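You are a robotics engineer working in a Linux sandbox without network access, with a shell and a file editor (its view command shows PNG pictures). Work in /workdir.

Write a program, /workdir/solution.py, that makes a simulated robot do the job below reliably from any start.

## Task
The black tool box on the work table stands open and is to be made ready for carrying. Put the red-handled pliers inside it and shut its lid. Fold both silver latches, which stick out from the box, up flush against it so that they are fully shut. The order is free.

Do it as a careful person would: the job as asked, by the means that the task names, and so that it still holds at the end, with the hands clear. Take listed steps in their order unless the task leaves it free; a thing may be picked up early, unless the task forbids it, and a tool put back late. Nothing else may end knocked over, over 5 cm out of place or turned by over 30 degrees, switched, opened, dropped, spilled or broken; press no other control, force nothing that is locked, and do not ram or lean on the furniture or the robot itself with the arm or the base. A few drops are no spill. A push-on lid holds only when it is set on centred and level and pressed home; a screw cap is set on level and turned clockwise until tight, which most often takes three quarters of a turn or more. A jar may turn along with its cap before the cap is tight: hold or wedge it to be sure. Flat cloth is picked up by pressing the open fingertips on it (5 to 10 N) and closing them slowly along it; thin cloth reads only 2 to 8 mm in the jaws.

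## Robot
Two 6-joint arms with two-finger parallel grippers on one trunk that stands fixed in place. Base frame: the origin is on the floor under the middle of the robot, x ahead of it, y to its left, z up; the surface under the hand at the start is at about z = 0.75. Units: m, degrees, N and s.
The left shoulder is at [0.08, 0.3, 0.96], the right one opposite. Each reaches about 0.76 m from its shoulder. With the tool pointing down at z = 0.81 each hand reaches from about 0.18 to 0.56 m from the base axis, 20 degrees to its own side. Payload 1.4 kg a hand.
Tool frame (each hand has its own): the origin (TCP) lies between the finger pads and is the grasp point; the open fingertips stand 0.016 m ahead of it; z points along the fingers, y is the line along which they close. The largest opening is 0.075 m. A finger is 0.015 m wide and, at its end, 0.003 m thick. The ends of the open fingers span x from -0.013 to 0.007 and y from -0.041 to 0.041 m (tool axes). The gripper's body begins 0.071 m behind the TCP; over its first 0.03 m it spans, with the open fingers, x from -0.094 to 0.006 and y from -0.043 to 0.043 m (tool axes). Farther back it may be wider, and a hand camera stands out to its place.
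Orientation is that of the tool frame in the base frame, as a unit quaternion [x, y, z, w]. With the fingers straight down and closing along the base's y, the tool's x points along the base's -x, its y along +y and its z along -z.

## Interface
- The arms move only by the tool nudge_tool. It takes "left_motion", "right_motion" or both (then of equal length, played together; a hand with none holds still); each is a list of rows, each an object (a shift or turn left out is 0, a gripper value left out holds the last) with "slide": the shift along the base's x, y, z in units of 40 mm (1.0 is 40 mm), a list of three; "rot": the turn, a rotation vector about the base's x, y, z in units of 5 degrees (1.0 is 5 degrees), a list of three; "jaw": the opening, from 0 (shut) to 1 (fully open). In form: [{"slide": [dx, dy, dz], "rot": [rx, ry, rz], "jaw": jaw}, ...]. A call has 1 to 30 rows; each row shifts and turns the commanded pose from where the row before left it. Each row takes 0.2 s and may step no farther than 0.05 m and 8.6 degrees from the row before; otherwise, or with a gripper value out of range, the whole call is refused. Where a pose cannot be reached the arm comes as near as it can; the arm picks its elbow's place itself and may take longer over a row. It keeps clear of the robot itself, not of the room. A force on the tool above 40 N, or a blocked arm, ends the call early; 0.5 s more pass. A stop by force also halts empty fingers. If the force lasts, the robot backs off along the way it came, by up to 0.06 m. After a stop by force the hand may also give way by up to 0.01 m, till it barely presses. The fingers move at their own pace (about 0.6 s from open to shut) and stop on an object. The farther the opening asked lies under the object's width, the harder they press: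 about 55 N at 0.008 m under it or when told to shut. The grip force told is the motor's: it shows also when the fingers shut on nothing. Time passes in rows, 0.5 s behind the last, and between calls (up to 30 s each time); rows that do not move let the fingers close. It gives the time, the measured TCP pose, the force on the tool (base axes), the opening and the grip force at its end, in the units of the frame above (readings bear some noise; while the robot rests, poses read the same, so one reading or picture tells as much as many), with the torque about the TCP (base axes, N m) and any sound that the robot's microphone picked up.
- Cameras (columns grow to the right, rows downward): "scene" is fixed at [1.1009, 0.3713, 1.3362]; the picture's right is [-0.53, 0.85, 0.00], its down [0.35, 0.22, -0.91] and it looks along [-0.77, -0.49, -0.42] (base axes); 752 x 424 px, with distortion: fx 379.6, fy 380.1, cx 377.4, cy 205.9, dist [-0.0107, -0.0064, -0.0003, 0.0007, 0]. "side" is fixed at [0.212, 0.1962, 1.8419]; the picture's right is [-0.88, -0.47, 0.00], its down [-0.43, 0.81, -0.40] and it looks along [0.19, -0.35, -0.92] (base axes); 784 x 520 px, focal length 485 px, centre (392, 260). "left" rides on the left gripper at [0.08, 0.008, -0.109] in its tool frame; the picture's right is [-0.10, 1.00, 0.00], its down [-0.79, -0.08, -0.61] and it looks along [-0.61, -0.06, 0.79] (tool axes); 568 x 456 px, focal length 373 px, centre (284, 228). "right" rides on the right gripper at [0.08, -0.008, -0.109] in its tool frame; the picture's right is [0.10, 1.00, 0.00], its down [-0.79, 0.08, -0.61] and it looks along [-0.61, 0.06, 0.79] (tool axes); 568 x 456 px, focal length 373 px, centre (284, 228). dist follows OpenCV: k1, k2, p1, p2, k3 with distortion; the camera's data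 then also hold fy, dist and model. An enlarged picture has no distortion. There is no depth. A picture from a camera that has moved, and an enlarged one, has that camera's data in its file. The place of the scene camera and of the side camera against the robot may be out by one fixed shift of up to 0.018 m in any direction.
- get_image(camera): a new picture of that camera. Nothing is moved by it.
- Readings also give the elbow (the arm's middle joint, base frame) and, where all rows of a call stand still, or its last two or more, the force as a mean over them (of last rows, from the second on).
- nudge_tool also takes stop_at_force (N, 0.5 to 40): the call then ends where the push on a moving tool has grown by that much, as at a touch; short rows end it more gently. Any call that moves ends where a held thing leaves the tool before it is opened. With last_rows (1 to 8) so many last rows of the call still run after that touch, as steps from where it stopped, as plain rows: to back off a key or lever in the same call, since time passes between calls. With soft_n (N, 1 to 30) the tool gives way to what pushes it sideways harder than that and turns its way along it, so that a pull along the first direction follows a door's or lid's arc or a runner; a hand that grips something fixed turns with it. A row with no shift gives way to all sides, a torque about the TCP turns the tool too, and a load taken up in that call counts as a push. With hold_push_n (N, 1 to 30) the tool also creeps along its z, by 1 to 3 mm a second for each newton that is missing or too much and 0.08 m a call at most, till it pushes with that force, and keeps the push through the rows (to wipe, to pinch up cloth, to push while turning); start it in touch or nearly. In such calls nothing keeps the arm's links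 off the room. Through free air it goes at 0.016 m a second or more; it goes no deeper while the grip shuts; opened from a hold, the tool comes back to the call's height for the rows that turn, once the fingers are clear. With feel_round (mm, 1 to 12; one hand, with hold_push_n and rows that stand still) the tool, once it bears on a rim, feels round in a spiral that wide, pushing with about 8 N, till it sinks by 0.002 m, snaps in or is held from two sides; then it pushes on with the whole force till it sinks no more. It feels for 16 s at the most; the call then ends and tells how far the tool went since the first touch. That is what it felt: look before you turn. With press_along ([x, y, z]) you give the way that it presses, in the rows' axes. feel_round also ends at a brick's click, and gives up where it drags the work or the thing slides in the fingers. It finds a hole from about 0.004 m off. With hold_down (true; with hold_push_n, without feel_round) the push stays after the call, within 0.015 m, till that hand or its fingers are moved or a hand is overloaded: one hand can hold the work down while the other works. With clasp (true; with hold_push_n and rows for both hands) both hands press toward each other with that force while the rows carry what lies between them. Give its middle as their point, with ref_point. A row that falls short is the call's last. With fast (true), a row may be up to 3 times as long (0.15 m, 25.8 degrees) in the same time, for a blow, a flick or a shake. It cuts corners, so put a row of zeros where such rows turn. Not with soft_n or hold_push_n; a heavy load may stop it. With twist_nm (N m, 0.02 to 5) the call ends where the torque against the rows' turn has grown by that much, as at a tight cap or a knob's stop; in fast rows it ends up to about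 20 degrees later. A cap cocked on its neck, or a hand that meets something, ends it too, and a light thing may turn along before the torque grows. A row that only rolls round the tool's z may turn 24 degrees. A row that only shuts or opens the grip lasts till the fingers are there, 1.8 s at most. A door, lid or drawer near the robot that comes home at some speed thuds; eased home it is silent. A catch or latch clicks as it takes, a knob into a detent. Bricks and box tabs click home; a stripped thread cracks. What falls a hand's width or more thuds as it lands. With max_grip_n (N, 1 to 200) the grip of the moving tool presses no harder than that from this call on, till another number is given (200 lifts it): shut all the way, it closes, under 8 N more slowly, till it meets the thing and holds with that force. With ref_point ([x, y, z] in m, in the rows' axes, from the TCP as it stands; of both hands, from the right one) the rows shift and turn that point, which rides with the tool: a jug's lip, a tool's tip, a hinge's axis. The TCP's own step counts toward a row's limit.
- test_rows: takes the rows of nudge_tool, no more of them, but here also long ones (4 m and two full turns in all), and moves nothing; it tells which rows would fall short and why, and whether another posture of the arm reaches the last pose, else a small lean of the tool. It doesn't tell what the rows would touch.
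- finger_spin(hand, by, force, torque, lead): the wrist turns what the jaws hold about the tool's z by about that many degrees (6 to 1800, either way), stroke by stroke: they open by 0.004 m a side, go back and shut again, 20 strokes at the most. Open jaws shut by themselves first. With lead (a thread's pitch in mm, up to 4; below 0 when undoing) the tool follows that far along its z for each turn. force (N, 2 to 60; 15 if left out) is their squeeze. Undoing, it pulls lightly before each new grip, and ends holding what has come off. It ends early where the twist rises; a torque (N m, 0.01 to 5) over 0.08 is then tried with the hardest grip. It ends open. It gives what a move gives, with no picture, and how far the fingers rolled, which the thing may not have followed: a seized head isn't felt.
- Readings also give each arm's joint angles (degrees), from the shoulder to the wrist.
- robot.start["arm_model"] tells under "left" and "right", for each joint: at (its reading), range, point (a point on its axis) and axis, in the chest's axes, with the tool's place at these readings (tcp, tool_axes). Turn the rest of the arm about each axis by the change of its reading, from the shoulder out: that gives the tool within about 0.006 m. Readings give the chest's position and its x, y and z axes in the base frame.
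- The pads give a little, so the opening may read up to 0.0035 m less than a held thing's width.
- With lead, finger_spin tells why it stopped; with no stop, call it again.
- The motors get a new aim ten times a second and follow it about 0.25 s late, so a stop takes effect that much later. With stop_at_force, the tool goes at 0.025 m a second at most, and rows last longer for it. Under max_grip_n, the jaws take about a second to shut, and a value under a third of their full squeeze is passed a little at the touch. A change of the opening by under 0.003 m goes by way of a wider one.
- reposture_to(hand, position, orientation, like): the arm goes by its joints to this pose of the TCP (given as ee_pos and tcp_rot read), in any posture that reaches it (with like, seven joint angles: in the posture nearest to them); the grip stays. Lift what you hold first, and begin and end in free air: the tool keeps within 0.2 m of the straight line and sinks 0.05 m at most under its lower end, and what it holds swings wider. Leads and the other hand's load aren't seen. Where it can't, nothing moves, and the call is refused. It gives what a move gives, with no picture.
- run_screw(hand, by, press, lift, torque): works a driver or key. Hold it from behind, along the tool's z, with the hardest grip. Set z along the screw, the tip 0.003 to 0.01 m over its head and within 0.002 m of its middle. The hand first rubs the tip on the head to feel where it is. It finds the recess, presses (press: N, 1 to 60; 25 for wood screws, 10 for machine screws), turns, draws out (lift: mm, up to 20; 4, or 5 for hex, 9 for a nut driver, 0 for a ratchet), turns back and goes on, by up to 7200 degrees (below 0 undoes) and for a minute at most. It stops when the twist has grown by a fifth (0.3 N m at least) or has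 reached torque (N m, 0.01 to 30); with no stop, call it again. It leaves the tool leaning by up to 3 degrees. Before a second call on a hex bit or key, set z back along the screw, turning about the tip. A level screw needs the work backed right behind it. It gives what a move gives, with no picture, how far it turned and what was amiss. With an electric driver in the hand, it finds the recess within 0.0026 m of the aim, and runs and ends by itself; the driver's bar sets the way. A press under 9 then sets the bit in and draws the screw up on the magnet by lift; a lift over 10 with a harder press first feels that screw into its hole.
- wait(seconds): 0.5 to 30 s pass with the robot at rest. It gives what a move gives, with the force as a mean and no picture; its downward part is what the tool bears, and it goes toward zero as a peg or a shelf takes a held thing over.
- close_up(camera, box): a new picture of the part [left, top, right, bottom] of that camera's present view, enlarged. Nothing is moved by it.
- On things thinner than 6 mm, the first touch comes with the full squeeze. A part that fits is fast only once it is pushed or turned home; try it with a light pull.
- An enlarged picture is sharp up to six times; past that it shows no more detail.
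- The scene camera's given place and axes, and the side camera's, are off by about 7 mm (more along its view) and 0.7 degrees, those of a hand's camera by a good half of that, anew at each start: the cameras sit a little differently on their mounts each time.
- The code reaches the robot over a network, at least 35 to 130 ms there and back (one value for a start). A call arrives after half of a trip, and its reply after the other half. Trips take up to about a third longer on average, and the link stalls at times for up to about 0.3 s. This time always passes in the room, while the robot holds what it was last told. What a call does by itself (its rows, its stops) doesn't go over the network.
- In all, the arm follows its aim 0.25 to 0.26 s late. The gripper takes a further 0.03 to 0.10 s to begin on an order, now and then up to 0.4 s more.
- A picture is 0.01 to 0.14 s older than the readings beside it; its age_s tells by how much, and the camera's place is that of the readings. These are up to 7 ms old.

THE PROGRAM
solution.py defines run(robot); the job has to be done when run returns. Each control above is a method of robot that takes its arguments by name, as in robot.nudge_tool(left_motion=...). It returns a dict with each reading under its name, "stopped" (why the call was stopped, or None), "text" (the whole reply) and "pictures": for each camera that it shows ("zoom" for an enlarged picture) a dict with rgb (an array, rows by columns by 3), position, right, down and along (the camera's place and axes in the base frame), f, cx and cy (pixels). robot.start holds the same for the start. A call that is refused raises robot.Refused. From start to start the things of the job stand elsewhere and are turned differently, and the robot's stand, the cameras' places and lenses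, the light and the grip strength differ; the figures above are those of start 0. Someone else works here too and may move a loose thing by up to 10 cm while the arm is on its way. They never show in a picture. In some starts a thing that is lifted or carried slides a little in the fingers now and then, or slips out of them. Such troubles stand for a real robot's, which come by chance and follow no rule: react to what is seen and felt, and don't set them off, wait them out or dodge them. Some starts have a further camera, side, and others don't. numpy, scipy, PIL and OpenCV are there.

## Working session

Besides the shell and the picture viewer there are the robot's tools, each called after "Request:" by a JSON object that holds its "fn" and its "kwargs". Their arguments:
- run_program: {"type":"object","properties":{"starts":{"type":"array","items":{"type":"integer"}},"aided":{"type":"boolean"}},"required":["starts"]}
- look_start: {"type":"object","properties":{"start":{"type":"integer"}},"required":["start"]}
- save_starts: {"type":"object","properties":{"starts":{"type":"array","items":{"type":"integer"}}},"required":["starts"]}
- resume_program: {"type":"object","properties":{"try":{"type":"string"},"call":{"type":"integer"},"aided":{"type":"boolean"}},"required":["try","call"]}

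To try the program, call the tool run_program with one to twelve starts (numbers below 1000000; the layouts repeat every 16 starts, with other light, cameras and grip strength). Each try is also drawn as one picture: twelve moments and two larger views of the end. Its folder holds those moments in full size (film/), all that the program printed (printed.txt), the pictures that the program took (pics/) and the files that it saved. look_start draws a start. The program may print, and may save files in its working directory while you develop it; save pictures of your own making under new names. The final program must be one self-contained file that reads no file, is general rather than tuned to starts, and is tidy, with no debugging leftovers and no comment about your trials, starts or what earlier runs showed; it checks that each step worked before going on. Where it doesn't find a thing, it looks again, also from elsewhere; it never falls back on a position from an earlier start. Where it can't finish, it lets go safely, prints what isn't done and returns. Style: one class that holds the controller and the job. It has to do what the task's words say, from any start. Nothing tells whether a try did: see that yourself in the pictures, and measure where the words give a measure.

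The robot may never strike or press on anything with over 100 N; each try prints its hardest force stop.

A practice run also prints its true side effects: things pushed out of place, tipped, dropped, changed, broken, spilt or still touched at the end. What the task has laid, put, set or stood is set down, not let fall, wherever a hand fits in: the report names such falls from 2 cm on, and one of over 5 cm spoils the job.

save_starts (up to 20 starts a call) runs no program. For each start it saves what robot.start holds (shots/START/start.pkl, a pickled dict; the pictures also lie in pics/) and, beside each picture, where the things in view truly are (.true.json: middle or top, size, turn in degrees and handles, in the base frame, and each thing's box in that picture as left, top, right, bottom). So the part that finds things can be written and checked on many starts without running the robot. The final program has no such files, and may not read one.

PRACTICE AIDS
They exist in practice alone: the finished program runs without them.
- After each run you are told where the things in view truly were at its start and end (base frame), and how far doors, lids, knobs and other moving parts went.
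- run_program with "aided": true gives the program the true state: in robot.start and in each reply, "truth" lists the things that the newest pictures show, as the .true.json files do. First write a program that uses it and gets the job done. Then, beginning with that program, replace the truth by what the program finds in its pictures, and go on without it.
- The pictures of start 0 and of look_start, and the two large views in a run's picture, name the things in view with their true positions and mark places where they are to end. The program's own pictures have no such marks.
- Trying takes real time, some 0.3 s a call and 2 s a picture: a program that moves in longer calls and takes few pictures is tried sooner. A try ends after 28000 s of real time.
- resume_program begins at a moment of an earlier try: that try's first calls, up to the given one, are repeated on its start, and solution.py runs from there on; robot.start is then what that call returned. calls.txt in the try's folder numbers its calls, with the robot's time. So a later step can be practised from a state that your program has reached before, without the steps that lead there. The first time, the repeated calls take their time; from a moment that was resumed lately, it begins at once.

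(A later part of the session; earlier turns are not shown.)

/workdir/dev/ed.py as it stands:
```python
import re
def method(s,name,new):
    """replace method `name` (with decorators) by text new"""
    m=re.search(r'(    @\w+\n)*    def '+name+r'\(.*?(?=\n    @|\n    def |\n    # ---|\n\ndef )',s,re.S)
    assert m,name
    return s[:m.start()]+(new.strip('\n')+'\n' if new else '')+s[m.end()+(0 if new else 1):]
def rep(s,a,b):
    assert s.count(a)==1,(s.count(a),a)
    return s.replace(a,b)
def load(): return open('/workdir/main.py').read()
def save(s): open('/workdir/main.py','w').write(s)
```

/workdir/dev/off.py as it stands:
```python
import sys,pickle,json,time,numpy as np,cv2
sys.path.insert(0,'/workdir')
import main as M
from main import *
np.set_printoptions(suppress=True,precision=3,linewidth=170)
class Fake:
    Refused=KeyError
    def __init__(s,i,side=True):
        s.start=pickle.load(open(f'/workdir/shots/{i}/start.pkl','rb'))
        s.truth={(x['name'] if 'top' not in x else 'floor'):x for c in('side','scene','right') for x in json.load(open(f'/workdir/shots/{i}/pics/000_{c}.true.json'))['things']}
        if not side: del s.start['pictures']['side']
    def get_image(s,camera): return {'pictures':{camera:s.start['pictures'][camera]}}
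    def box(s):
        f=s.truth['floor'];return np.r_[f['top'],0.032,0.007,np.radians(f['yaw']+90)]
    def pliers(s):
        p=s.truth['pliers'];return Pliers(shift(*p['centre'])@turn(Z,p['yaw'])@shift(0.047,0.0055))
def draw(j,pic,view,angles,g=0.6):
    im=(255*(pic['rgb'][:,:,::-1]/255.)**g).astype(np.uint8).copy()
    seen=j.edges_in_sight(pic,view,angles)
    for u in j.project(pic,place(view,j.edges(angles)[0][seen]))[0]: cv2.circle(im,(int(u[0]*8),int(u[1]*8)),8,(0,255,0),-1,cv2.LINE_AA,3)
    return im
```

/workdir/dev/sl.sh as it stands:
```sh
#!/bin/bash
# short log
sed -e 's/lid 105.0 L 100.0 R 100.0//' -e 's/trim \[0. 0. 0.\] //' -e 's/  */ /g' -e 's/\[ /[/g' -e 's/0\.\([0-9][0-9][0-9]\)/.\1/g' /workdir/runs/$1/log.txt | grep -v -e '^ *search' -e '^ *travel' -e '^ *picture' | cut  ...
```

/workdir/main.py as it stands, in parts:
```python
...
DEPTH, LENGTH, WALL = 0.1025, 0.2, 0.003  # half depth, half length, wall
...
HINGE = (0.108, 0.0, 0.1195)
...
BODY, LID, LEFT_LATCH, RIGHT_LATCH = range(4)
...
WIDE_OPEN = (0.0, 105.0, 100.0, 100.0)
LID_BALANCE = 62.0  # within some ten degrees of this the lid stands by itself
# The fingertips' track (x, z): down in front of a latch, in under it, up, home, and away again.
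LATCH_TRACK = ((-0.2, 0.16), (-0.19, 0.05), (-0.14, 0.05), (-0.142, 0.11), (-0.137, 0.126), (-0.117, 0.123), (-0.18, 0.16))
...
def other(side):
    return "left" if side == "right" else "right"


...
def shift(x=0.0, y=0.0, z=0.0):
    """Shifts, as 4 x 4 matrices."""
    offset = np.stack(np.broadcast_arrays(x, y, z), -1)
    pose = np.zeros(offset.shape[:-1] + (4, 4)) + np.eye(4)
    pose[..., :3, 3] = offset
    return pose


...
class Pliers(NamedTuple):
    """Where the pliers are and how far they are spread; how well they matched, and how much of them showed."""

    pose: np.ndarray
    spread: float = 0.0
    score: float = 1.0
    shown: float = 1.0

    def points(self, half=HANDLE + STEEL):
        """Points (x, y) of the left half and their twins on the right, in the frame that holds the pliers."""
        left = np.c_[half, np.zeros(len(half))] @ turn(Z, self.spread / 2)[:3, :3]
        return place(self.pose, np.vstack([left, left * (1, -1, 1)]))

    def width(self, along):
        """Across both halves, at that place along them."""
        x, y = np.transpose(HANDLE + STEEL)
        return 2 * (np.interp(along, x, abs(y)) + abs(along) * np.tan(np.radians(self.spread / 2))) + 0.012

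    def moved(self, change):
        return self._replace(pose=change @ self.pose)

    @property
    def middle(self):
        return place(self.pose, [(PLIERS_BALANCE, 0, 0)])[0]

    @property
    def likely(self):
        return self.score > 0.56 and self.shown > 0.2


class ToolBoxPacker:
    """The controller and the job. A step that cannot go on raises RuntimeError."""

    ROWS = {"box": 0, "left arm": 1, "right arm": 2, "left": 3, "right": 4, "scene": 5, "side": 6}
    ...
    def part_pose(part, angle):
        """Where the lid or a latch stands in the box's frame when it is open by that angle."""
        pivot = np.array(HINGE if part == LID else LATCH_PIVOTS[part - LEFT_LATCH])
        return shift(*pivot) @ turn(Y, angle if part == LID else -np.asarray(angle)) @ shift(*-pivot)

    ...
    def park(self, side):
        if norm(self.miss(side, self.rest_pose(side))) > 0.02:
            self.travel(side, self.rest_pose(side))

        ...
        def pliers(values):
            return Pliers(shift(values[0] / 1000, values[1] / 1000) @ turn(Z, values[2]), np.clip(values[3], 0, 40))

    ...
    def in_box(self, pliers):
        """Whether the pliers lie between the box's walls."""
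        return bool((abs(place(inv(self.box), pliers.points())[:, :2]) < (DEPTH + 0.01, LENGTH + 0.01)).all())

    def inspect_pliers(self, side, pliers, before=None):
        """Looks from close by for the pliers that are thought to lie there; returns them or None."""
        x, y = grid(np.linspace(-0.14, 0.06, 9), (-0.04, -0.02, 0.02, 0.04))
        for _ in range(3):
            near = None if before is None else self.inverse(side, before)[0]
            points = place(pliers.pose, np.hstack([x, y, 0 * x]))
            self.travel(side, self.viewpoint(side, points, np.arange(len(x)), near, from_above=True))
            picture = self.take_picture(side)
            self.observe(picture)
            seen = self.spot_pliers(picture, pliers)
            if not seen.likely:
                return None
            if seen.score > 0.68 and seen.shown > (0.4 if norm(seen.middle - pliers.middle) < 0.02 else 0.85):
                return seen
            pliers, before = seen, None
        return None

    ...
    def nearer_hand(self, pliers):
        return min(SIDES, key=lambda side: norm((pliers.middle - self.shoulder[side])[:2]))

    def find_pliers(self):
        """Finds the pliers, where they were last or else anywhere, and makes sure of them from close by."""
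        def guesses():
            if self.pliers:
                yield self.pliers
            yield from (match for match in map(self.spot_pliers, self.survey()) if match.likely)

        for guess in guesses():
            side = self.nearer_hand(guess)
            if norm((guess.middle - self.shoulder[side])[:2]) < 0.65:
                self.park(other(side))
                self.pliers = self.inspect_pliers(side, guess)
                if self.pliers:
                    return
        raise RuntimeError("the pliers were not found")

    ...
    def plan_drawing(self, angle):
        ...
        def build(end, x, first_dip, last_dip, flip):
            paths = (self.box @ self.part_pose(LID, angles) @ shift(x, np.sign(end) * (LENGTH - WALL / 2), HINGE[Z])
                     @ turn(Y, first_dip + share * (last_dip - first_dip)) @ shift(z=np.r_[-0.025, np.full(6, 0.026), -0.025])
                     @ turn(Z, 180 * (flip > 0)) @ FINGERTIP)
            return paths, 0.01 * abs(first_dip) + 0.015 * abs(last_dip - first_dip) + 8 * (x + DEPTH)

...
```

View /workdir/runs/012_start8/film.png

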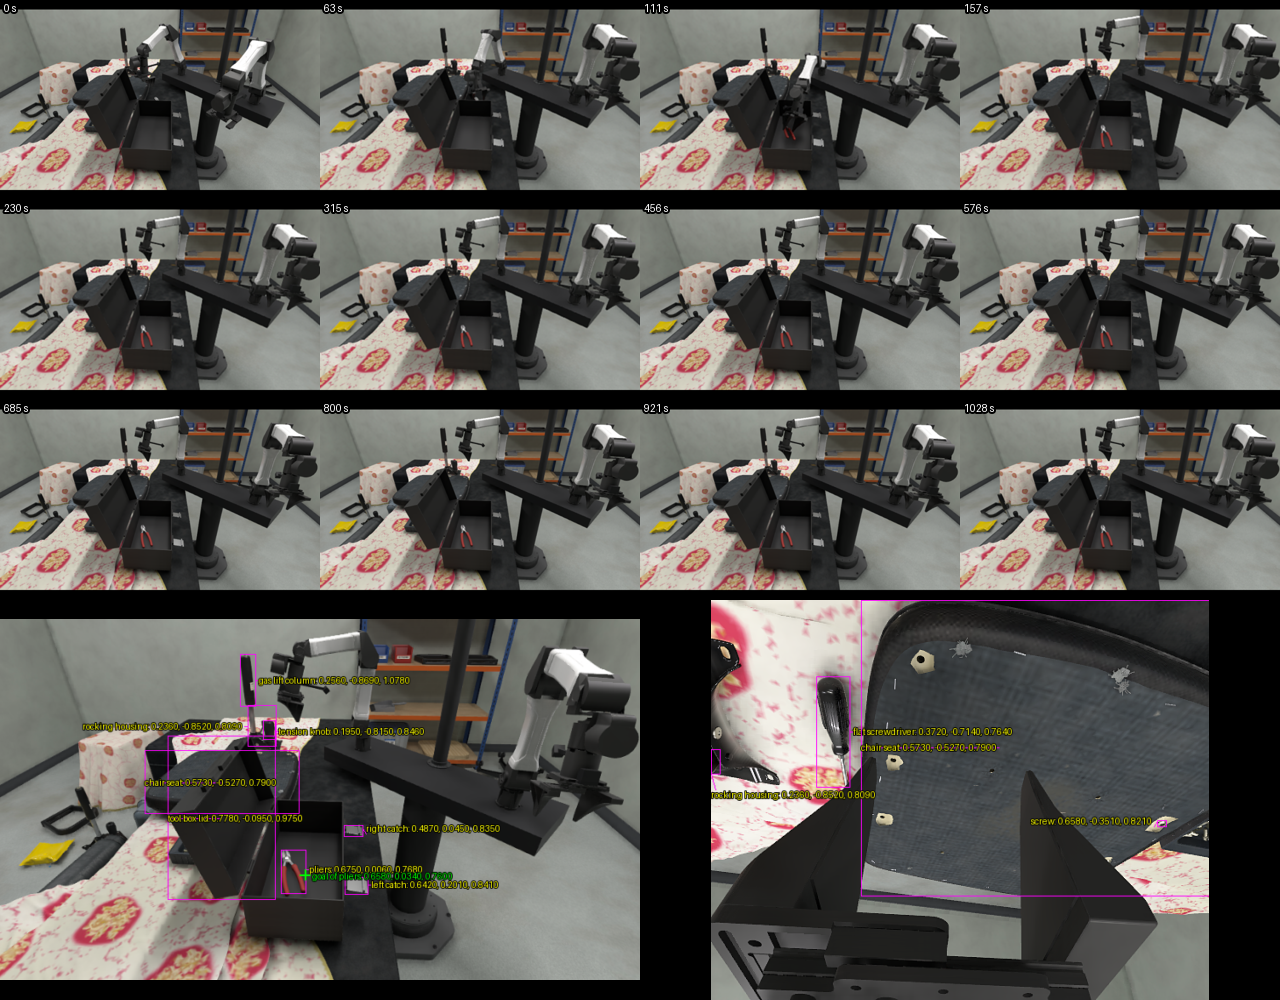

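```bash
cd /workdir/dev; cat > e9.py <<'EOF'
from ed import *
s=load()
s=rep(s,'''    score: float = 1.0
    shown: float = 1.0
''','''    score: float = 0.0
    shown: float = 0.0
''')
s=rep(s,'''        return self.score > 0.56 and self.shown > 0.2
''','''        return self.score > 0.56 and self.shown > 0.2

    @property
    def sure(self):
        return self.score > 0.68 and self.shown > 0.85
''')
s=rep(s,'''            if seen.score > 0.68 and seen.shown > (0.4 if norm(seen.middle - pliers.middle) < 0.02 else 0.85):
''','''            if seen.sure or seen.score > 0.68 and seen.shown > 0.4 and norm(seen.middle - pliers.middle) < 0.02:
''')
s=rep(s,'''            side = self.nearer_hand(guess)
            if norm((guess.middle - self.shoulder[side])[:2]) < 0.65:
                self.park(other(side))
                self.pliers = self.inspect_pliers(side, guess)
                if self.pliers:
''','''            side, stowed = self.nearer_hand(guess), self.in_box(guess)
            if stowed or norm((guess.middle - self.shoulder[side])[:2]) < 0.65:
                self.park(other(side))
                self.pliers = self.inspect_pliers(side, guess) or (guess if stowed and guess.sure else None)
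                if self.pliers:
''')
save(s)
EOF
python e9.py; cd ..; for r in 012_start12 012_start3 012_start5; do echo == $r; dev/sl.sh $r 200 | grep -v -e '^ *[lr] t' | cut -c1-130 | grep -v -e settle -e touch_down -e back_off -e sight_box | head -80; done
```

```text
== 012_start12
find_box []
 observe side True q 0.92 n [1811. 1900. 74. 81.] ang [0. 105. 98.1 97.5] box [.592 .132 .762] [1.3 -0.1 -0.1] 
 observe scene False q 0.89 n [379. 905. 39. 1.] ang [0. 105. 97.1 100. ] box [.595 .131 .761] [1.3 -0.2 0.1] 
stow_pliers []
 find_pliers []
 spot side score 0.94 shown 0.92 at [.532 -.245 .762] 90.1 spread 0 raised .000
 inspect_pliers ['right']
 observe right False None box [.595 .131 .761] [1.3 -0.2 0.1] [-0. -0. -0. -0. -0. -0.]
 spot right score 0.92 shown 1.00 at [.521 -.252 .762] 90.3 spread 0 raised .000
 pick_up []
 observe right False q 0.78 n [1633. 1738. 114. 134.] ang [0. 105. 100. 98.1] box [.595 .141 .759] [1.4 -0.2 0.2] [-0.7 -0.4 -0.6 
 inspect_pliers ['right']
 observe right False None box [.595 .141 .759] [1.4 -0.2 0.2] [-0.7 -0.4 -0.6 -0.3 -0.8 -0.7]
 spot right score 0.96 shown 1.00 at [.529 -.244 .759] 90.0 spread 0 raised .000
 seize ['right']
 spot right score 0.98 shown 0.96 at [0.53 -.242 .759] 90.3 spread 0 raised .000
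 spot right score 0.95 shown 0.90 at [.531 -.241 .761] 90.0 spread 0 raised .002
 lift_out ['right']
 set_down ['right']
 find_box []
 observe side False q 0.91 n [1811. 1900. 74. 81.] ang [0. 105. 98.2 98. ] box [.596 .141 .759] [1.4 -0.2 0.2] 
 observe scene False q 0.90 n [575. 709. 39. 41.] ang [0. 105. 97. 95.2] box [.595 .141 .759] [1.5 -0.2 0.2] 
 observe right False q 0.63 n [696. 646. 0. 0.] ang [0. 105. 100. 100.] box [.603 .137 .754] [1.3 -0.4 0.2] [-0.7 -0.2 0.9 -1.5 -0
 let_go ['right']
stow_pliers []
 find_pliers []
 inspect_pliers ['left']
 observe left False q 0.83 n [775. 256. 184. 0.] ang [0. 105. 98.9 100. ] box [.595 .141 .757] [1.4 -0.3 0.5] [0.6 1.3 0.3 -1.3 0.
 spot left score 0.92 shown 1.00 at [.627 .103 .766] 101.5 spread 1 raised .000
shut_lid []
 aim_at_box ['left']
 observe left False q 0.80 n [424. 992. 0. 0.] ang [0. 105. 100. 100.] box [.597 .145 .761] [1.7 -0.3 0.3] [0.3 1.5 0.1 -2.8 -0.7 
 find_box []
 angle lid 105.0 [278, 141, 45, -40, -110, -154, -172, -188, -200, -187, -161, -101, -62, 5, -62, -105, -68, -71, 30, 101, -92, -3
 observe side False q 0.93 n [1812. 1908. 74. 81.] ang [0. 105. 98.5 97.4] box [.595 .146 .761] [1.7 -0.3 0.8] 
 observe scene False q 0.90 n [370. 905. 39. 2.] ang [0. 105. 94.4 100. ] box [.594 .145 .761] [1.7 -0.3 0.8] 
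 check_part ['left', 1]
 observe left False q 0.90 n [1518. 1287. 0. 158.] ang [0. 105. 100. 100.] box [.596 .142 .761] [1.6 -0.5 0.9] [1.2 1.5 -0. -2.1 -
 angle lid 105.0 [466, 120, 17, 23, 39, -115, -195, -289, -305, -262, -83, 118, 161, 170, 7, -72, -61, -25, 70, 293, 141, 4, 249, 
shut_lid []
 aim_at_box ['left']
 observe left False q 0.91 n [1192. 1033. 0. 0.] ang [0. 105. 100. 100.] box [0.59 .141 .761] [1.4 -0.5 1.1] [0.3 0.6 -0.2 -0.6 -0
 find_box []
 angle lid 67.5 [-15, -75, -137, -194, -235, -270, -292, -308, -325, -309, -245, -161, -119, -95, -154, -144, -62, -67, 62, 127, -
 observe side False q 0.84 n [1808. 1086. 73. 81.] ang [0. 71.4 100. 98.6] box [.584 .142 .762] [1.2 -0.7 2.3] 
 observe scene False q 0.94 n [391. 824. 39. 2.] ang [0. 71. 96.4 99.5] box [.584 .141 .763] [1.2 -0.8 2.2] 
 check_part ['left', 1]
 observe left False q 0.93 n [1872. 910. 48. 153.] ang [0. 71.4 99.8 99.5] box [.585 .138 .759] [0.8 -1. 2.2] [-0.4 1.3 -0. -1.3 -
 angle lid 72.5 [431, 130, 0, 43, -51, -262, -278, -325, -442, -393, -121, -109, -19, 20, -98, -240, -173, -73, -9, 218, 253, 133,
shut_lid []
 aim_at_box ['right']
 observe right False q 0.76 n [0. 941. 0. 0.] ang [0. 73.7 100. 100. ] box [.585 .154 .759] [0.6 -1. -0.1] [-0. -0.6 2.2 0.2 0.2 -
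 find_box []
 angle lid 0.0 [542, 467, 320, 182, 73, -20, -111, -225, -284, -329, -328, -340, -272, -229, -155, -140, -175, -269, -367, -402, -
 observe side False q 0.73 n [612. 1608. 74. 82.] ang [0. 0. 100. 97.8] box [.583 .138 0.76 ] [0.8 -1. 2.2] 
 observe scene False q 0.95 n [221. 308. 12. 0.] ang [0. 0. 100. 100.] box [.583 .138 0.76 ] [0.8 -1. 2.2] 
 check_part ['right', 1]
 observe right False q 0.87 n [765. 1075. 107. 120.] ang [0. 0. 99. 100.] box [.585 .139 .758] [0.8 -1.1 2. ] [-0.4 0.1 -0.5 0.1 -
 angle lid 0.0 [1642, 1218, 824, 456, 294, 552, 338, -50, -175, -137, -273, -284, -428, -366, -247, -157, -173, -341, -498, -483, 
shut_lid []
fold_latch [3]
 aim_at_box ['left']
 observe left False q 0.75 n [296. 477. 0. 184.] ang [0. 0. 100. 100.] box [.582 .143 .758] [0.9 -1.1 2.2] [1. 0.4 -0.2 -0.3 0.3 -
 check_part ['left', 3]
 observe left False q 0.85 n [885. 916. 151. 108.] ang [0. 0. 100. 1.6] box [.579 .147 .758] [0.9 -1.1 2. ] [0.6 0.7 -0.2 -0.1 0.1
 angle right latch 0.0 [69, 68, 52, 35, 19, 6, -14, -26, -27, -28, -31, -30, -31, -30, -28, -27, -20, -17, -15, -12, -14, -25, -27
fold_latch [2]
 aim_at_box ['right']
 observe right False q 0.68 n [650. 701. 110. 0.] ang [0. 0. 97.7 0. ] box [.575 .144 .758] [1. -1. 1.6] [-0.1 0.8 -0.6 -0.3 -1.7 
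 check_part ['right', 2]
 observe right False q 0.70 n [1059. 983. 107. 140.] ang [0. 0. 1.4 0. ] box [.579 .146 .758] [1. -0.9 2.3] [0. 0.4 -0.3 -0.6 -1.4
 angle left latch 0.0 [73, 59, 49, 29, 2, -16, -22, -26, -33, -41, -46, -47, -47, -40, -40, -39, -39, -39, -22, -18, -16, -12, -8,
draw_back []
== 012_start3
find_box []
 observe side True q 0.85 n [2043. 2122. 105. 97.] ang [0. 105. 93.1 96.6] box [.585 -.041 0.77 ] [1.6 0. -44.7] 
 observe scene False q 0.86 n [1517. 1429. 70. 57.] ang [0. 105. 100. 98.5] box [.591 -.038 0.77 ] [2. 0.2 -44.6] 
stow_pliers []
 find_pliers []
 spot side score 0.87 shown 1.00 at [0.32 -.256 .768] -172.2 spread 1 raised .000
 inspect_pliers ['right']
 observe right False q 0.92 n [456. 48. 0. 0.] ang [0. 105. 100. 100.] box [.587 -.031 .765] [2.2 0.3 -44.8] [-0.2 -0. -0.5 0.6 -1
 spot right score 0.90 shown 1.00 at [.317 -.248 .763] -173.4 spread 0 raised .000
 pick_up []
 observe right False q 0.74 n [1476. 1323. 118. 0.] ang [0. 105. 99.6 100. ] box [.588 -0.03 .766] [2.1 0.3 -44.8] [-0.4 -0.3 -0.8
 inspect_pliers ['right']
 observe right False None box [.588 -0.03 .766] [2.1 0.3 -44.8] [-0.4 -0.3 -0.8 1.3 -0.8 -0.8]
 spot right score 0.90 shown 1.00 at [.313 -0.25 .764] -173.8 spread 1 raised .000
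 seize ['right']
 spot right score 0.95 shown 0.92 at [.317 -.247 .764] -173.4 spread 1 raised .000
 spot right score 0.93 shown 0.95 at [.319 -.248 .762] -173.8 spread 0 raised -.001
 lift_out ['right']
 set_down ['right']
 find_box []
 observe side False q 0.85 n [2044. 2131. 106. 97.] ang [0. 105. 96.4 95.6] box [.588 -0.03 .766] [2.1 0.3 -44.8] 
 observe scene False q 0.87 n [1516. 1429. 70. 57.] ang [0. 105. 100. 98.7] box [.588 -0.03 .766] [2.1 0.3 -44.8] 
 observe right False None box [.588 -0.03 .766] [2.1 0.3 -44.8] [-0.5 -0.3 -0.8 1.3 -0.8 -0.8]
 find_box []
 observe side False q 0.82 n [1751. 1960. 106. 98.] ang [0. 105. 99.2 98.3] box [.588 -0.03 .766] [2.1 0.4 -44.9] 
 observe scene False q 0.83 n [1517. 1429. 70. 57.] ang [0. 105. 100. 98.9] box [.588 -0.03 .766] [2.1 0.4 -44.9] 
 let_go ['right']
stow_pliers []
 find_pliers []
 inspect_pliers ['right']
 observe right False q 0.89 n [560. 400. 0. 0.] ang [0. 105. 100. 100.] box [.582 -.036 .767] [1.9 0.4 -44.9] [-0.2 -1.4 -0.9 2.6 
 spot right score 0.91 shown 1.00 at [.592 -.077 .775] -124.3 spread 1 raised .000
shut_lid []
 aim_at_box ['right']
 observe right False q 0.71 n [614. 1058. 0. 0.] ang [0. 105. 100. 100.] box [.581 -.038 0.77 ] [1.6 0.3 -44.9] [0.2 -1.1 -1.5 3.4
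 find_box []
 angle lid 0.0 [726, 637, 475, 345, 232, 124, 96, 8, -107, -136, -199, -309, -306, -224, -224, -213, -286, -334, -325, -338, -427,
 observe side False q 0.73 n [445. 1593. 106. 97.] ang [0. 0. 100. 100.] box [.586 -.042 0.77 ] [1.6 0.3 -41. ] 
 observe scene False q 0.81 n [894. 940. 70. 57.] ang [0. 0. 99.6 99.5] box [.587 -.041 0.77 ] [1.5 0.3 -41.1] 
 check_part ['right', 1]
 observe right False q 0.87 n [360. 553. 101. 160.] ang [0. 0. 99.6 99.4] box [.587 -0.04 0.77 ] [1.5 0.2 -41.2] [-0.9 -1.2 -0.6 2
 angle lid 0.0 [1522, 1246, 694, 461, 303, 155, -82, -194, -263, -302, -321, -374, -284, -244, -244, -309, -507, -462, -416, -444,
shut_lid []
fold_latch [3]
 aim_at_box ['right']
 observe right False q 0.75 n [488. 729. 115. 167.] ang [0. 0. 99.7 94.2] box [.585 -.038 0.77 ] [1.7 0.1 -41.5] [-0.3 -1.9 -0.2 2
 check_part ['right', 3]
 observe right False q 0.76 n [797. 943. 120. 123.] ang [0. 0. 98.7 0. ] box [.583 -.039 0.77 ] [1.6 0.1 -41.7] [-0.2 -1.8 -0. 2.2
 angle right latch 0.0 [76, 67, 48, 34, 13, 21, 11, -15, -23, -29, -16, 2, 0, -21, -40, -38, -31, -30, -35, -29, -25, -31, -41, -5
fold_latch [2]
 aim_at_box ['left']
 observe left False q 0.65 n [312. 589. 181. 0.] ang [0. 0. 96.4 0. ] box [.586 -.039 .765] [1.5 -0.3 -41.5] [-0.2 -1.6 -2.1 5.8 -
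 check_part ['left', 2]
 observe left False q 0.73 n [984. 884. 136. 132.] ang [0. 0. 0. 0.] box [.582 -.035 .763] [1.4 -0.4 -41.3] [0.4 -0.4 -1.3 4.4 -0.
 angle left latch 0.0 [94, 83, 72, 66, 46, 34, 27, 24, 7, 2, -7, -32, -38, -42, -46, -45, -52, -53, -51, -52, -58, -51, -42, -29, 
draw_back []
== 012_start5
find_box []
 observe side True q 0.87 n [1906. 1810. 85. 75.] ang [0. 105. 98.9 98.6] box [.636 .062 .768] [1.9 -0.6 -44.7] 
 observe scene False q 0.94 n [1048. 1178. 42. 44.] ang [0. 105. 93.6 92.6] box [.624 .074 .769] [1.9 -0.1 -44.9] 
stow_pliers []
 find_pliers []
 spot side score 0.73 shown 1.00 at [.288 -.145 .767] 13.2 spread 0 raised .000
 inspect_pliers ['right']
 observe right False None box [.624 .074 .769] [1.9 -0.1 -44.9] [0. 0. 0. 0. 0. 0.]
 spot right score 0.46 shown 1.00 at [.278 -.153 .767] 13.1 spread 0 raised .000
 spot scene score 0.80 shown 1.00 at [.289 -.142 .767] 14.3 spread 1 raised .000
 inspect_pliers ['right']
 observe right False q 0.96 n [1068. 64. 27. 0.] ang [0. 105. 100. 100.] box [.625 .068 .767] [1.8 -0.2 -44.8] [0.4 -0.1 -0.6 -0.9
 spot right score 0.90 shown 1.00 at [.294 -.148 .766] 14.4 spread 0 raised .000
 pick_up []
 observe right False q 0.89 n [1562. 843. 117. 167.] ang [0. 105. 99.7 100. ] box [.626 0.07 .766] [1.9 -0.1 -44.7] [-0. -0.5 -0.5
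 inspect_pliers ['right']
 observe right False None box [.626 0.07 .766] [1.9 -0.1 -44.7] [-0. -0.5 -0.5 -0.7 -1.2 -1.9]
 spot right score 0.73 shown 1.00 at [.292 -.149 .765] 14.8 spread 0 raised .000
 seize ['right']
 spot right score 0.85 shown 0.95 at [.298 -.145 .765] 14.7 spread 0 raised .000
 spot right score 0.84 shown 0.97 at [.302 -.144 .761] 14.6 spread 0 raised -.004
 lift_out ['right']
 set_down ['right']
 find_box []
 observe side False q 0.87 n [1907. 1810. 85. 75.] ang [0. 105. 98.6 98.9] box [.626 0.07 .766] [1.9 -0.1 -44.7] 
 observe scene False q 0.94 n [1048. 1178. 42. 44.] ang [0. 105. 93.4 92.9] box [.626 0.07 .766] [1.9 -0.1 -44.7] 
 observe right False q 0.68 n [1067. 0. 0. 0.] ang [0. 105. 100. 100.] box [.627 .073 .765] [2. -0.1 -44.7] [-0.1 -0.2 0.1 -1.6 -1
 let_go ['right']
stow_pliers []
 find_pliers []
 inspect_pliers ['left']
 observe left False q 0.82 n [864. 320. 0. 184.] ang [0. 105. 100. 100.] box [0.62 .079 0.76 ] [2. 0.1 -44.6] [1.7 0.8 -1.1 2.3 1.
 spot left score 0.89 shown 1.00 at [.589 .022 .767] 134.6 spread 0 raised .000
shut_lid []
 aim_at_box ['right']
 observe right False q 0.67 n [281. 1445. 0. 0.] ang [0. 105. 100. 100.] box [.621 .078 0.76 ] [2.1 0. -44.6] [0.8 -0.7 1.3 -2.7 -
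 find_box []
 angle lid 0.0 [1199, 1000, 779, 545, 375, 255, 156, 90, 47, 5, -36, -132, -146, -143, -121, -86, -63, -79, -141, -223, -201, -157
 observe side False q 0.78 n [285. 1377. 85. 75.] ang [0. 0. 100. 100.] box [0.62 .081 0.76 ] [2. -0. -44.6] 
 observe scene False q 0.84 n [124. 812. 38. 40.] ang [0. 0. 99.1 95.8] box [0.62 .081 0.76 ] [2. -0.1 -44.5] 
 check_part ['right', 1]
 observe right False q 0.94 n [701. 846. 82. 137.] ang [0. 0. 98.7 100. ] box [.618 .081 .762] [2.1 -0.1 -44.8] [0.5 -1.4 2.1 -2.9
 angle lid 0.0 [1849, 1628, 1298, 908, 614, 391, 263, 125, 78, 3, -21, -129, -240, -274, -280, -288, -283, -357, -405, -548, -542,
shut_lid []
fold_latch [3]
 aim_at_box ['left']
 observe left False q 0.72 n [870. 1002. 0. 111.] ang [0. 0. 100. 99.1] box [0.62 .077 0.76 ] [2. -0.5 -44.8] [1.5 1.4 -2. 3.3 1.1
 check_part ['left', 3]
 observe left False q 0.78 n [957. 823. 103. 144.] ang [0. 0. 100. 1.1] box [.619 .075 0.76 ] [1.8 -0.4 -44.6] [0.9 0.9 -1.4 3. -0
 angle right latch 0.0 [73, 68, 63, 51, 37, 17, 6, -4, -9, -22, -30, -44, -48, -56, -56, -51, -50, -49, -49, -35, -22, -7, -8, -17
fold_latch [2]
 aim_at_box ['left']
 observe left False q 0.68 n [440. 503. 172. 0.] ang [0. 0. 96.8 0. ] box [.615 .078 .759] [1.7 -0.2 -44.8] [0.1 -0.1 -1.4 3.3 -0.
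 check_part ['left', 2]
 observe left False q 0.71 n [1048. 1056. 125. 134.] ang [0. 0. 0. 0.] box [.613 .078 .759] [1.7 -0.2 -44.8] [0.4 0.2 -1.3 2.9 0.3
 angle left latch 0.0 [81, 71, 63, 48, 34, 15, 4, -5, -22, -26, -29, -29, -31, -33, -44, -44, -45, -43, -43, -42, -33, -23, -20, -
draw_back []
```

```bash
cd /workdir; dev/sl.sh 012_start12 230 | awk '/^shut_lid/{c++} c>=1 && c<=3' | grep -e '^ *[lr] t' -e shut_lid -e aim_at| sed -e 's/pl \[.*//' | head -60; echo; dev/sl.sh 012_start3 230 | awk '/^shut_lid/{c++} c==1' | grep -e '^ *[lr] t' -e shut_lid -e aim_at| sed -e 's/pl \[.*//' | head -20; grep -n picture runs/012_start5/log.txt | head -8
```

```text
shut_lid []
 aim_at_box ['left']
 l t121.9 n16 tip [.033 .014 .226] err [-3. -2. 3.] [0.5 -0.1 -0.3] F [4.2, -1.4, 2.4] w .0749 | box [0.59, .137, 0.82] 
 l t125.7 n10 tip [.123 .194 .293] err [-4. -5. 5.] [0.2 -0.1 -0.7] F [-1.4, -1.5, 0.3] w .038 | box [0.59, .137, 0.82] 
 l t126.5 n1 tip [.127 .199 .284] err [-4. -3. 1.] [0.2 0.3 -0.3] trim [3. 4. -4.] F [1.3, -0.6, 0.0] w .038 | box [0.59, .137, 0.82] 
 l t127.3 n1 tip [.129 .199 .289] err [-2. -2. 3.] [0.2 -0.3 -0.3] trim [4. 3. -2.] F [-6.0, -1.3, -1.4] w .038 | box [0.59, .137, 0.82] 
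 l t128.0 n1 tip [.129 .199 0.29 ] err [-1. -1. 4.] [0.2 -0.4 -0.3] trim [2. 2. -3.] F [1.8, 0.0, 2.0] w .038 | box [0.59, .137, 0.82] 
 l t128.8 n1 tip [.128 .199 .283] err [-1. -1. -0.] [0.2 0.2 -0.3] trim [1. 2. -4.] F [3.7, 0.4, 0.6] w .038 | box [0.59, .137, 0.82] 
 l t130.4 n5 tip [.176 0.2 .273] err [-1. -1. 6.] [0.3 -0.9 -0.4] trim [1. 2. -4.] F [-13.8, -0.7, -3.7] w .038 | box [0.59, .137, 0.82] 
 l t132.0 n4 tip [.176 .199 .274] err [-1. -1. 7.] [1.1 -0.7 0. ] trim [1. 2. -4.] F [-1.5, -1.5, -0.2] w .0038 | box [0.59, .138, 0.82] 
 l t135.5 n15 tip [0.06 .203 .286] err [4. 3. 19.] [0.3 -3.5 1.5] trim [1. 2. -4.] F [8.4, 0.0, -0.9] w .0038 | lid 72.4 L 100.0 R 100.0 box [.586, .139, .819] 
 l t137.1 n4 tip [.059 0.2 .271] err [2. 0. 5.] [0.4 -0.9 0.7] trim [1. 2. -4.] F [3.5, -0.7, -1.2] w .038 | box [.588, .138, 0.82] 
 l t138.7 n5 tip [.008 .198 .252] err [1. -2. -4.] [0.4 1.2 0.1] trim [1. 2. -4.] F [5.8, -0.2, -3.2] w .038 | box [.588, .138, 0.82] 
 l t140.1 n4 tip [-.019 .198 .281] err [2. -1. 0.] [-0. -0.2 0.2] F [4.3, 0.6, -2.3] w .038 | box [.588, .138, 0.82] 
 l t150.2 n27 tip [-.217 .056 0.29 ] err [-0. -1. -6.] [-0. 0.6 -0. ] F [3.1, 0.5, -0.8] w .038 | box [.588, .138, 0.82] 
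shut_lid []
 aim_at_box ['left']
 l t159.9 n12 tip [-.053 .115 .169] err [-3. -2. 1.] [0.6 -0.3 -0.2] F [-9.1, -2.0, -1.6] w .038 | box [.588, .138, 0.82] 
 l t163.3 n9 tip [.122 .194 .289] err [-5. -5. 2.] [0.1 0.3 -0.8] F [-7.6, -0.5, -2.1] w .038 | box [.588, .138, 0.82] 
 l t164.1 n1 tip [.127 .198 .289] err [-4. -5. 3.] [0.2 0.1 -0.4] trim [4. 4. -1.] F [-7.3, -1.4, -2.4] w .038 | box [.588, .138, 0.82] 
 l t165.7 n5 tip [.178 0.2 .277] err [-2. -3. 7.] [0.2 -0.8 -0.5] trim [4. 4. -1.] F [-14.7, -0.4, -4.2] w .038 | box [.588, .138, 0.82] 
 l t167.3 n4 tip [.179 .198 .277] err [-1. -4. 7.] [0.2 -0.7 -0.1] trim [4. 4. -1.] F [-2.2, -2.2, -1.0] w .0038 | box [.587, .138, 0.82] 
 l t171.8 n20 tip [.062 .203 .286] err [2. 0. 16.] [-0.6 -3.3 1. ] trim [4. 4. -1.] F [6.6, 0.9, -1.3] w .0038 | lid 71.0 L 100.0 R 100.0 box [.581, .139, .819] 
 l t173.4 n4 tip [.062 .201 .276] err [2. -1. 7.] [-0.3 -1.3 0.4] trim [4. 4. -1.] F [4.4, -0.6, 0.1] w .038 | lid 71.0 L 100.0 R 100.0 box [.581, .139, .819] 
 l t175.0 n5 tip [0.01 .199 .254] err [1. -3. -5.] [-0.3 1. 0.1] trim [4. 4. -1.] F [5.0, -0.8, -2.1] w .038 | lid 71.0 L 100.0 R 100.0 box [.581, .139, .819] 
 l t176.3 n4 tip [-.017 .198 .282] err [1. -2. -1.] [-0.1 -0.3 0.1] F [4.4, 0.0, -2.0] w .038 | lid 71.0 L 100.0 R 100.0 box [.581, .139, .819] 
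 l t186.8 n27 tip [-.181 .169 .252] err [-1. -1. -6.] [0.4 0.3 0.2] F [-1.0, -2.4, -3.8] w .038 | lid 71.0 L 100.0 R 100.0 box [.581, .139, .819] 
shut_lid []
 aim_at_box ['right']
 l t196.7 n12 tip [-.282 .332 .236] err [-1. -3. -0.] [-0.2 -0.5 -0.7] F [-3.6, -2.3, -4.2] w .038 | lid 71.0 L 100.0 R 100.0 box [.581, .139, .819] 
 r t202.4 n24 tip [.075 -.247 .257] err [-0. -0. 4.] [0.3 0.1 -0.6] F [-11.6, 0.9, 1.4] w .0684 | lid 71.0 L 100.0 R 100.0 box [.581, .139, .819] 
 r t204.6 n3 tip [.074 -.227 .295] err [1. -1. -5.] [-0.1 -0.1 0.1] F [10.2, 0.6, -0.4] w .0749 | lid 71.0 L 100.0 R 100.0 box [.581, .139, .819] 
 r t205.3 n1 tip [.074 -.226 .295] err [2. -2. -9.] [-0.1 0.4 0.2] trim [-1. 1. 4.] F [6.5, -0.7, -1.1] w .0749 | lid 71.0 L 100.0 R 100.0 box [.581, .139, .819] 
 r t206.1 n1 tip [.073 -.225 .297] err [1. -2. -11.] [-0.2 0.7 0.1] trim [-1. 2. 8.] F [10.4, 0.7, -1.8] w .0749 | lid 71.0 L 100.0 R 100.0 box [.581, .139, .819] 
 r t206.8 n1 tip [.073 -.225 .295] err [2. -2. -15.] [-0.2 1.2 0.1] trim [-1. 2. 10.] F [0.7, -1.1, -2.8] w .0749 | lid 71.0 L 100.0 R 100.0 box [.581, .139, .819] 
 r t207.6 n1 tip [.073 -.225 0.3 ] err [1. -2. -13.] [-0.2 1.1 0.2] trim [-2. 2. 14.] F [-5.4, -0.4, -1.7] w .0749 | lid 71.0 L 100.0 R 100.0 box [.581, .139, .819] 
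 r t209.2 n5 tip [.084 -.171 .322] err [-1. -1. 3.] [0. -0.4 0.3] trim [-2. 2. 14.] F [-6.2, -1.8, 0.4] w .0749 | lid 71.7 L 100.0 R 100.0 box [.581, .139, .819] 
 r t212.4 n13 tip [-.033 -.177 .215] err [-1. -0. -22.] [-0.9 3.8 0.4] F [-0.2, 0.2, -2.3] w .0749 | lid 24.8 L 100.0 R 100.0 box [.581, .139, .819] 
 r t216.0 n15 tip [-0.07 -.178 .155] err [-2. -1. -10.] [-0.5 2.7 0.4] F [-1.4, -0.9, 1.8] w .0749 | lid 3.2 L 100.0 R 100.0 box [.581, .139, .819] 
 r t219.8 n16 tip [-.081 -.234 .161] err [1. 1. -6.] [0.1 1.1 -0.1] F [3.3, 1.2, -3.0] w .0749 ['heard: thud'] | lid -0.0 L 100.0 R 100.0 box [.581, .138, .819] 
 r t221.2 n4 tip [-0.08 -.261 .187] err [0. 2. -3.] [0.1 0.1 -0.2] F [2.6, 0.7, -3.2] w .0749 | lid -0.0 L 100.0 R 100.0 box [.581, .138, .819] 
 r t231.3 n30 tip [-.222 -.254 .294] err [66. -10. 6.] [2.9 -24.3 11.7] F [5.0, -1.6, 1.4] w .0749 | lid -0.0 L 100.0 R 100.0 box [.581, .138, .819] 
 r t232.7 n4 tip [-.289 -.243 .286] err [2. 1. 0.] [0.2 -0.1 0.2] F [3.0, -0.1, 0.8] w .0749 | lid -0.0 L 100.0 R 100.0 box [.581, .138, .819] 

shut_lid []
 aim_at_box ['right']
 r t111.9 n30 tip [.081 -.226 .214] err [36. 20. 38.] [-17. -4.4 -4.8] F [3.5, -0.1, 1.3] w .0677 | box [.585, -.037, 0.82] 
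 r t113.3 n4 tip [0.07 -.264 .181] err [0. 0. 2.] [-0.8 -0.4 -0.1] F [0.8, -1.6, 1.6] w .0677 | box [.585, -.037, 0.82] 
 r t116.8 n9 tip [.179 -.234 .287] err [-3. 2. -1.] [-0. 0.3 -0.3] F [-2.7, 2.2, -1.2] w .0749 | box [.585, -.037, 0.82] 
 r t117.6 n1 tip [.181 -.233 .291] err [-3. 2. 1.] [-0.2 -0.2 -0.2] trim [2. -2. 1.] F [-3.6, 3.1, -0.8] w .0749 | box [.585, -.037, 0.82] 
 r t118.4 n1 tip [.183 -.233 .289] err [-2. 1. 0.] [-0.1 -0. -0.2] trim [3. -2. -0.] F [-2.9, 1.1, -0.2] w .0749 | box [.585, -.037, 0.82] 
 r t120.0 n5 tip [.182 -0.18 0.29 ] err [-4. 0. 1.] [-0.3 -0.1 0.1] trim [3. -2. -0.] F [-5.6, 2.0, 1.2] w .0749 | box [.585, -.037, 0.82] 
 r t124.1 n18 tip [.019 -.185 .273] err [4. -20. 15.] [-0.2 -2.6 -4.6] F [-7.0, -6.4, 4.5] w .0749 | lid 56.0 L 100.0 R 100.0 box [.586, -.035, .819] 
 r t129.3 n23 tip [-.054 -.181 .152] err [-5. -6. -3.] [-1.5 0.3 -1. ] F [-5.7, 0.4, 7.0] w .0749 | lid 2.2 L 100.0 R 100.0 box [.592, -.044, .819] 
 r t133.1 n16 tip [-.087 -.217 .177] err [0. 2. -1.] [0.2 -0.6 0.1] F [2.5, 1.0, -1.6] w .0749 ['heard: thud'] | lid -0.0 L 100.0 R 100.0 box [.592, -.044, .819] 
 r t144.1 n30 tip [-0.05 -.274 .193] err [2. -19. -5.] [-8.6 -8.8 5.2] F [-4.6, 1.2, -1.5] w .0749 | lid -0.0 L 100.0 R 100.0 box [.592, -.044, .819] 
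 r t145.3 n3 tip [-.065 -.263 .197] err [-1. -1. -1.] [-1. -0.5 0.2] F [-1.9, 0.8, -0.2] w .0749 | lid -0.0 L 100.0 R 100.0 box [.592, -.044, .819] 
8:  picture #0 side
9:  picture #1 scene
14:    picture #2 side
19:      picture #3 right
22:    picture #4 scene
27:      picture #5 right
46:      picture #6 right
51:      picture #7 right
```

```bash
cd /workdir/dev; cat > e10.py <<'EOF'
from ed import *
s=load()
s=rep(s,'''LID_BALANCE = 62.0  # within some ten degrees of this the lid stands by itself
''','''LID_BALANCE = 60.0  # within some ten degrees of this the lid stands by itself
LID_LAG = 8.0  # behind the soft arm that draws it
''')
s=rep(s,'''            paths = (self.box @ self.part_pose(LID, angles) @ shift(x, np.sign(end) * (LENGTH - WALL / 2), HINGE[Z])
''','''            paths = (self.box @ self.part_pose(LID, angles - share * LID_LAG)
                     @ shift(x, np.sign(end) * (LENGTH - WALL / 2), HINGE[Z])
''')
save(s)
EOF
python e10.py; export OMP_NUM_THREADS=1 OPENBLAS_NUM_THREADS=1; timeout 300 python t_plan.py l 6 4 2>&1 | grep -e draw -e start -e 105; python rp.py 12:5 3b 3 5 7 8 9 13
```

```text
start 6 [0.591 0.139 0.   ]
  lower 105 None 0.5s
  draw (np.float64(1.27), 'left room 25 [0.175 0.198 0.267] z[ 0.97 -0.   -0.26] -> [0.06  0.198 0.26 ] z[ 1.    0.   -0.08]')
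start 4 [ 0.658  0.034 -0.785]
  lower 105 (np.float64(2.18), 'right room 14 [ 0.182 -0.178  0.289] z[-0.    1.   -0.01] -> [-0.073 -0.171  0.161] z[-0.02  0.98 -0.2 ]') 3.3s
  draw (np.float64(-0.96), 'left room 5 [ 0.172 -0.198  0.265] z[0.99 0.   0.15] -> [ 0.067 -0.198  0.249] z[1. 0. 0.]')
```

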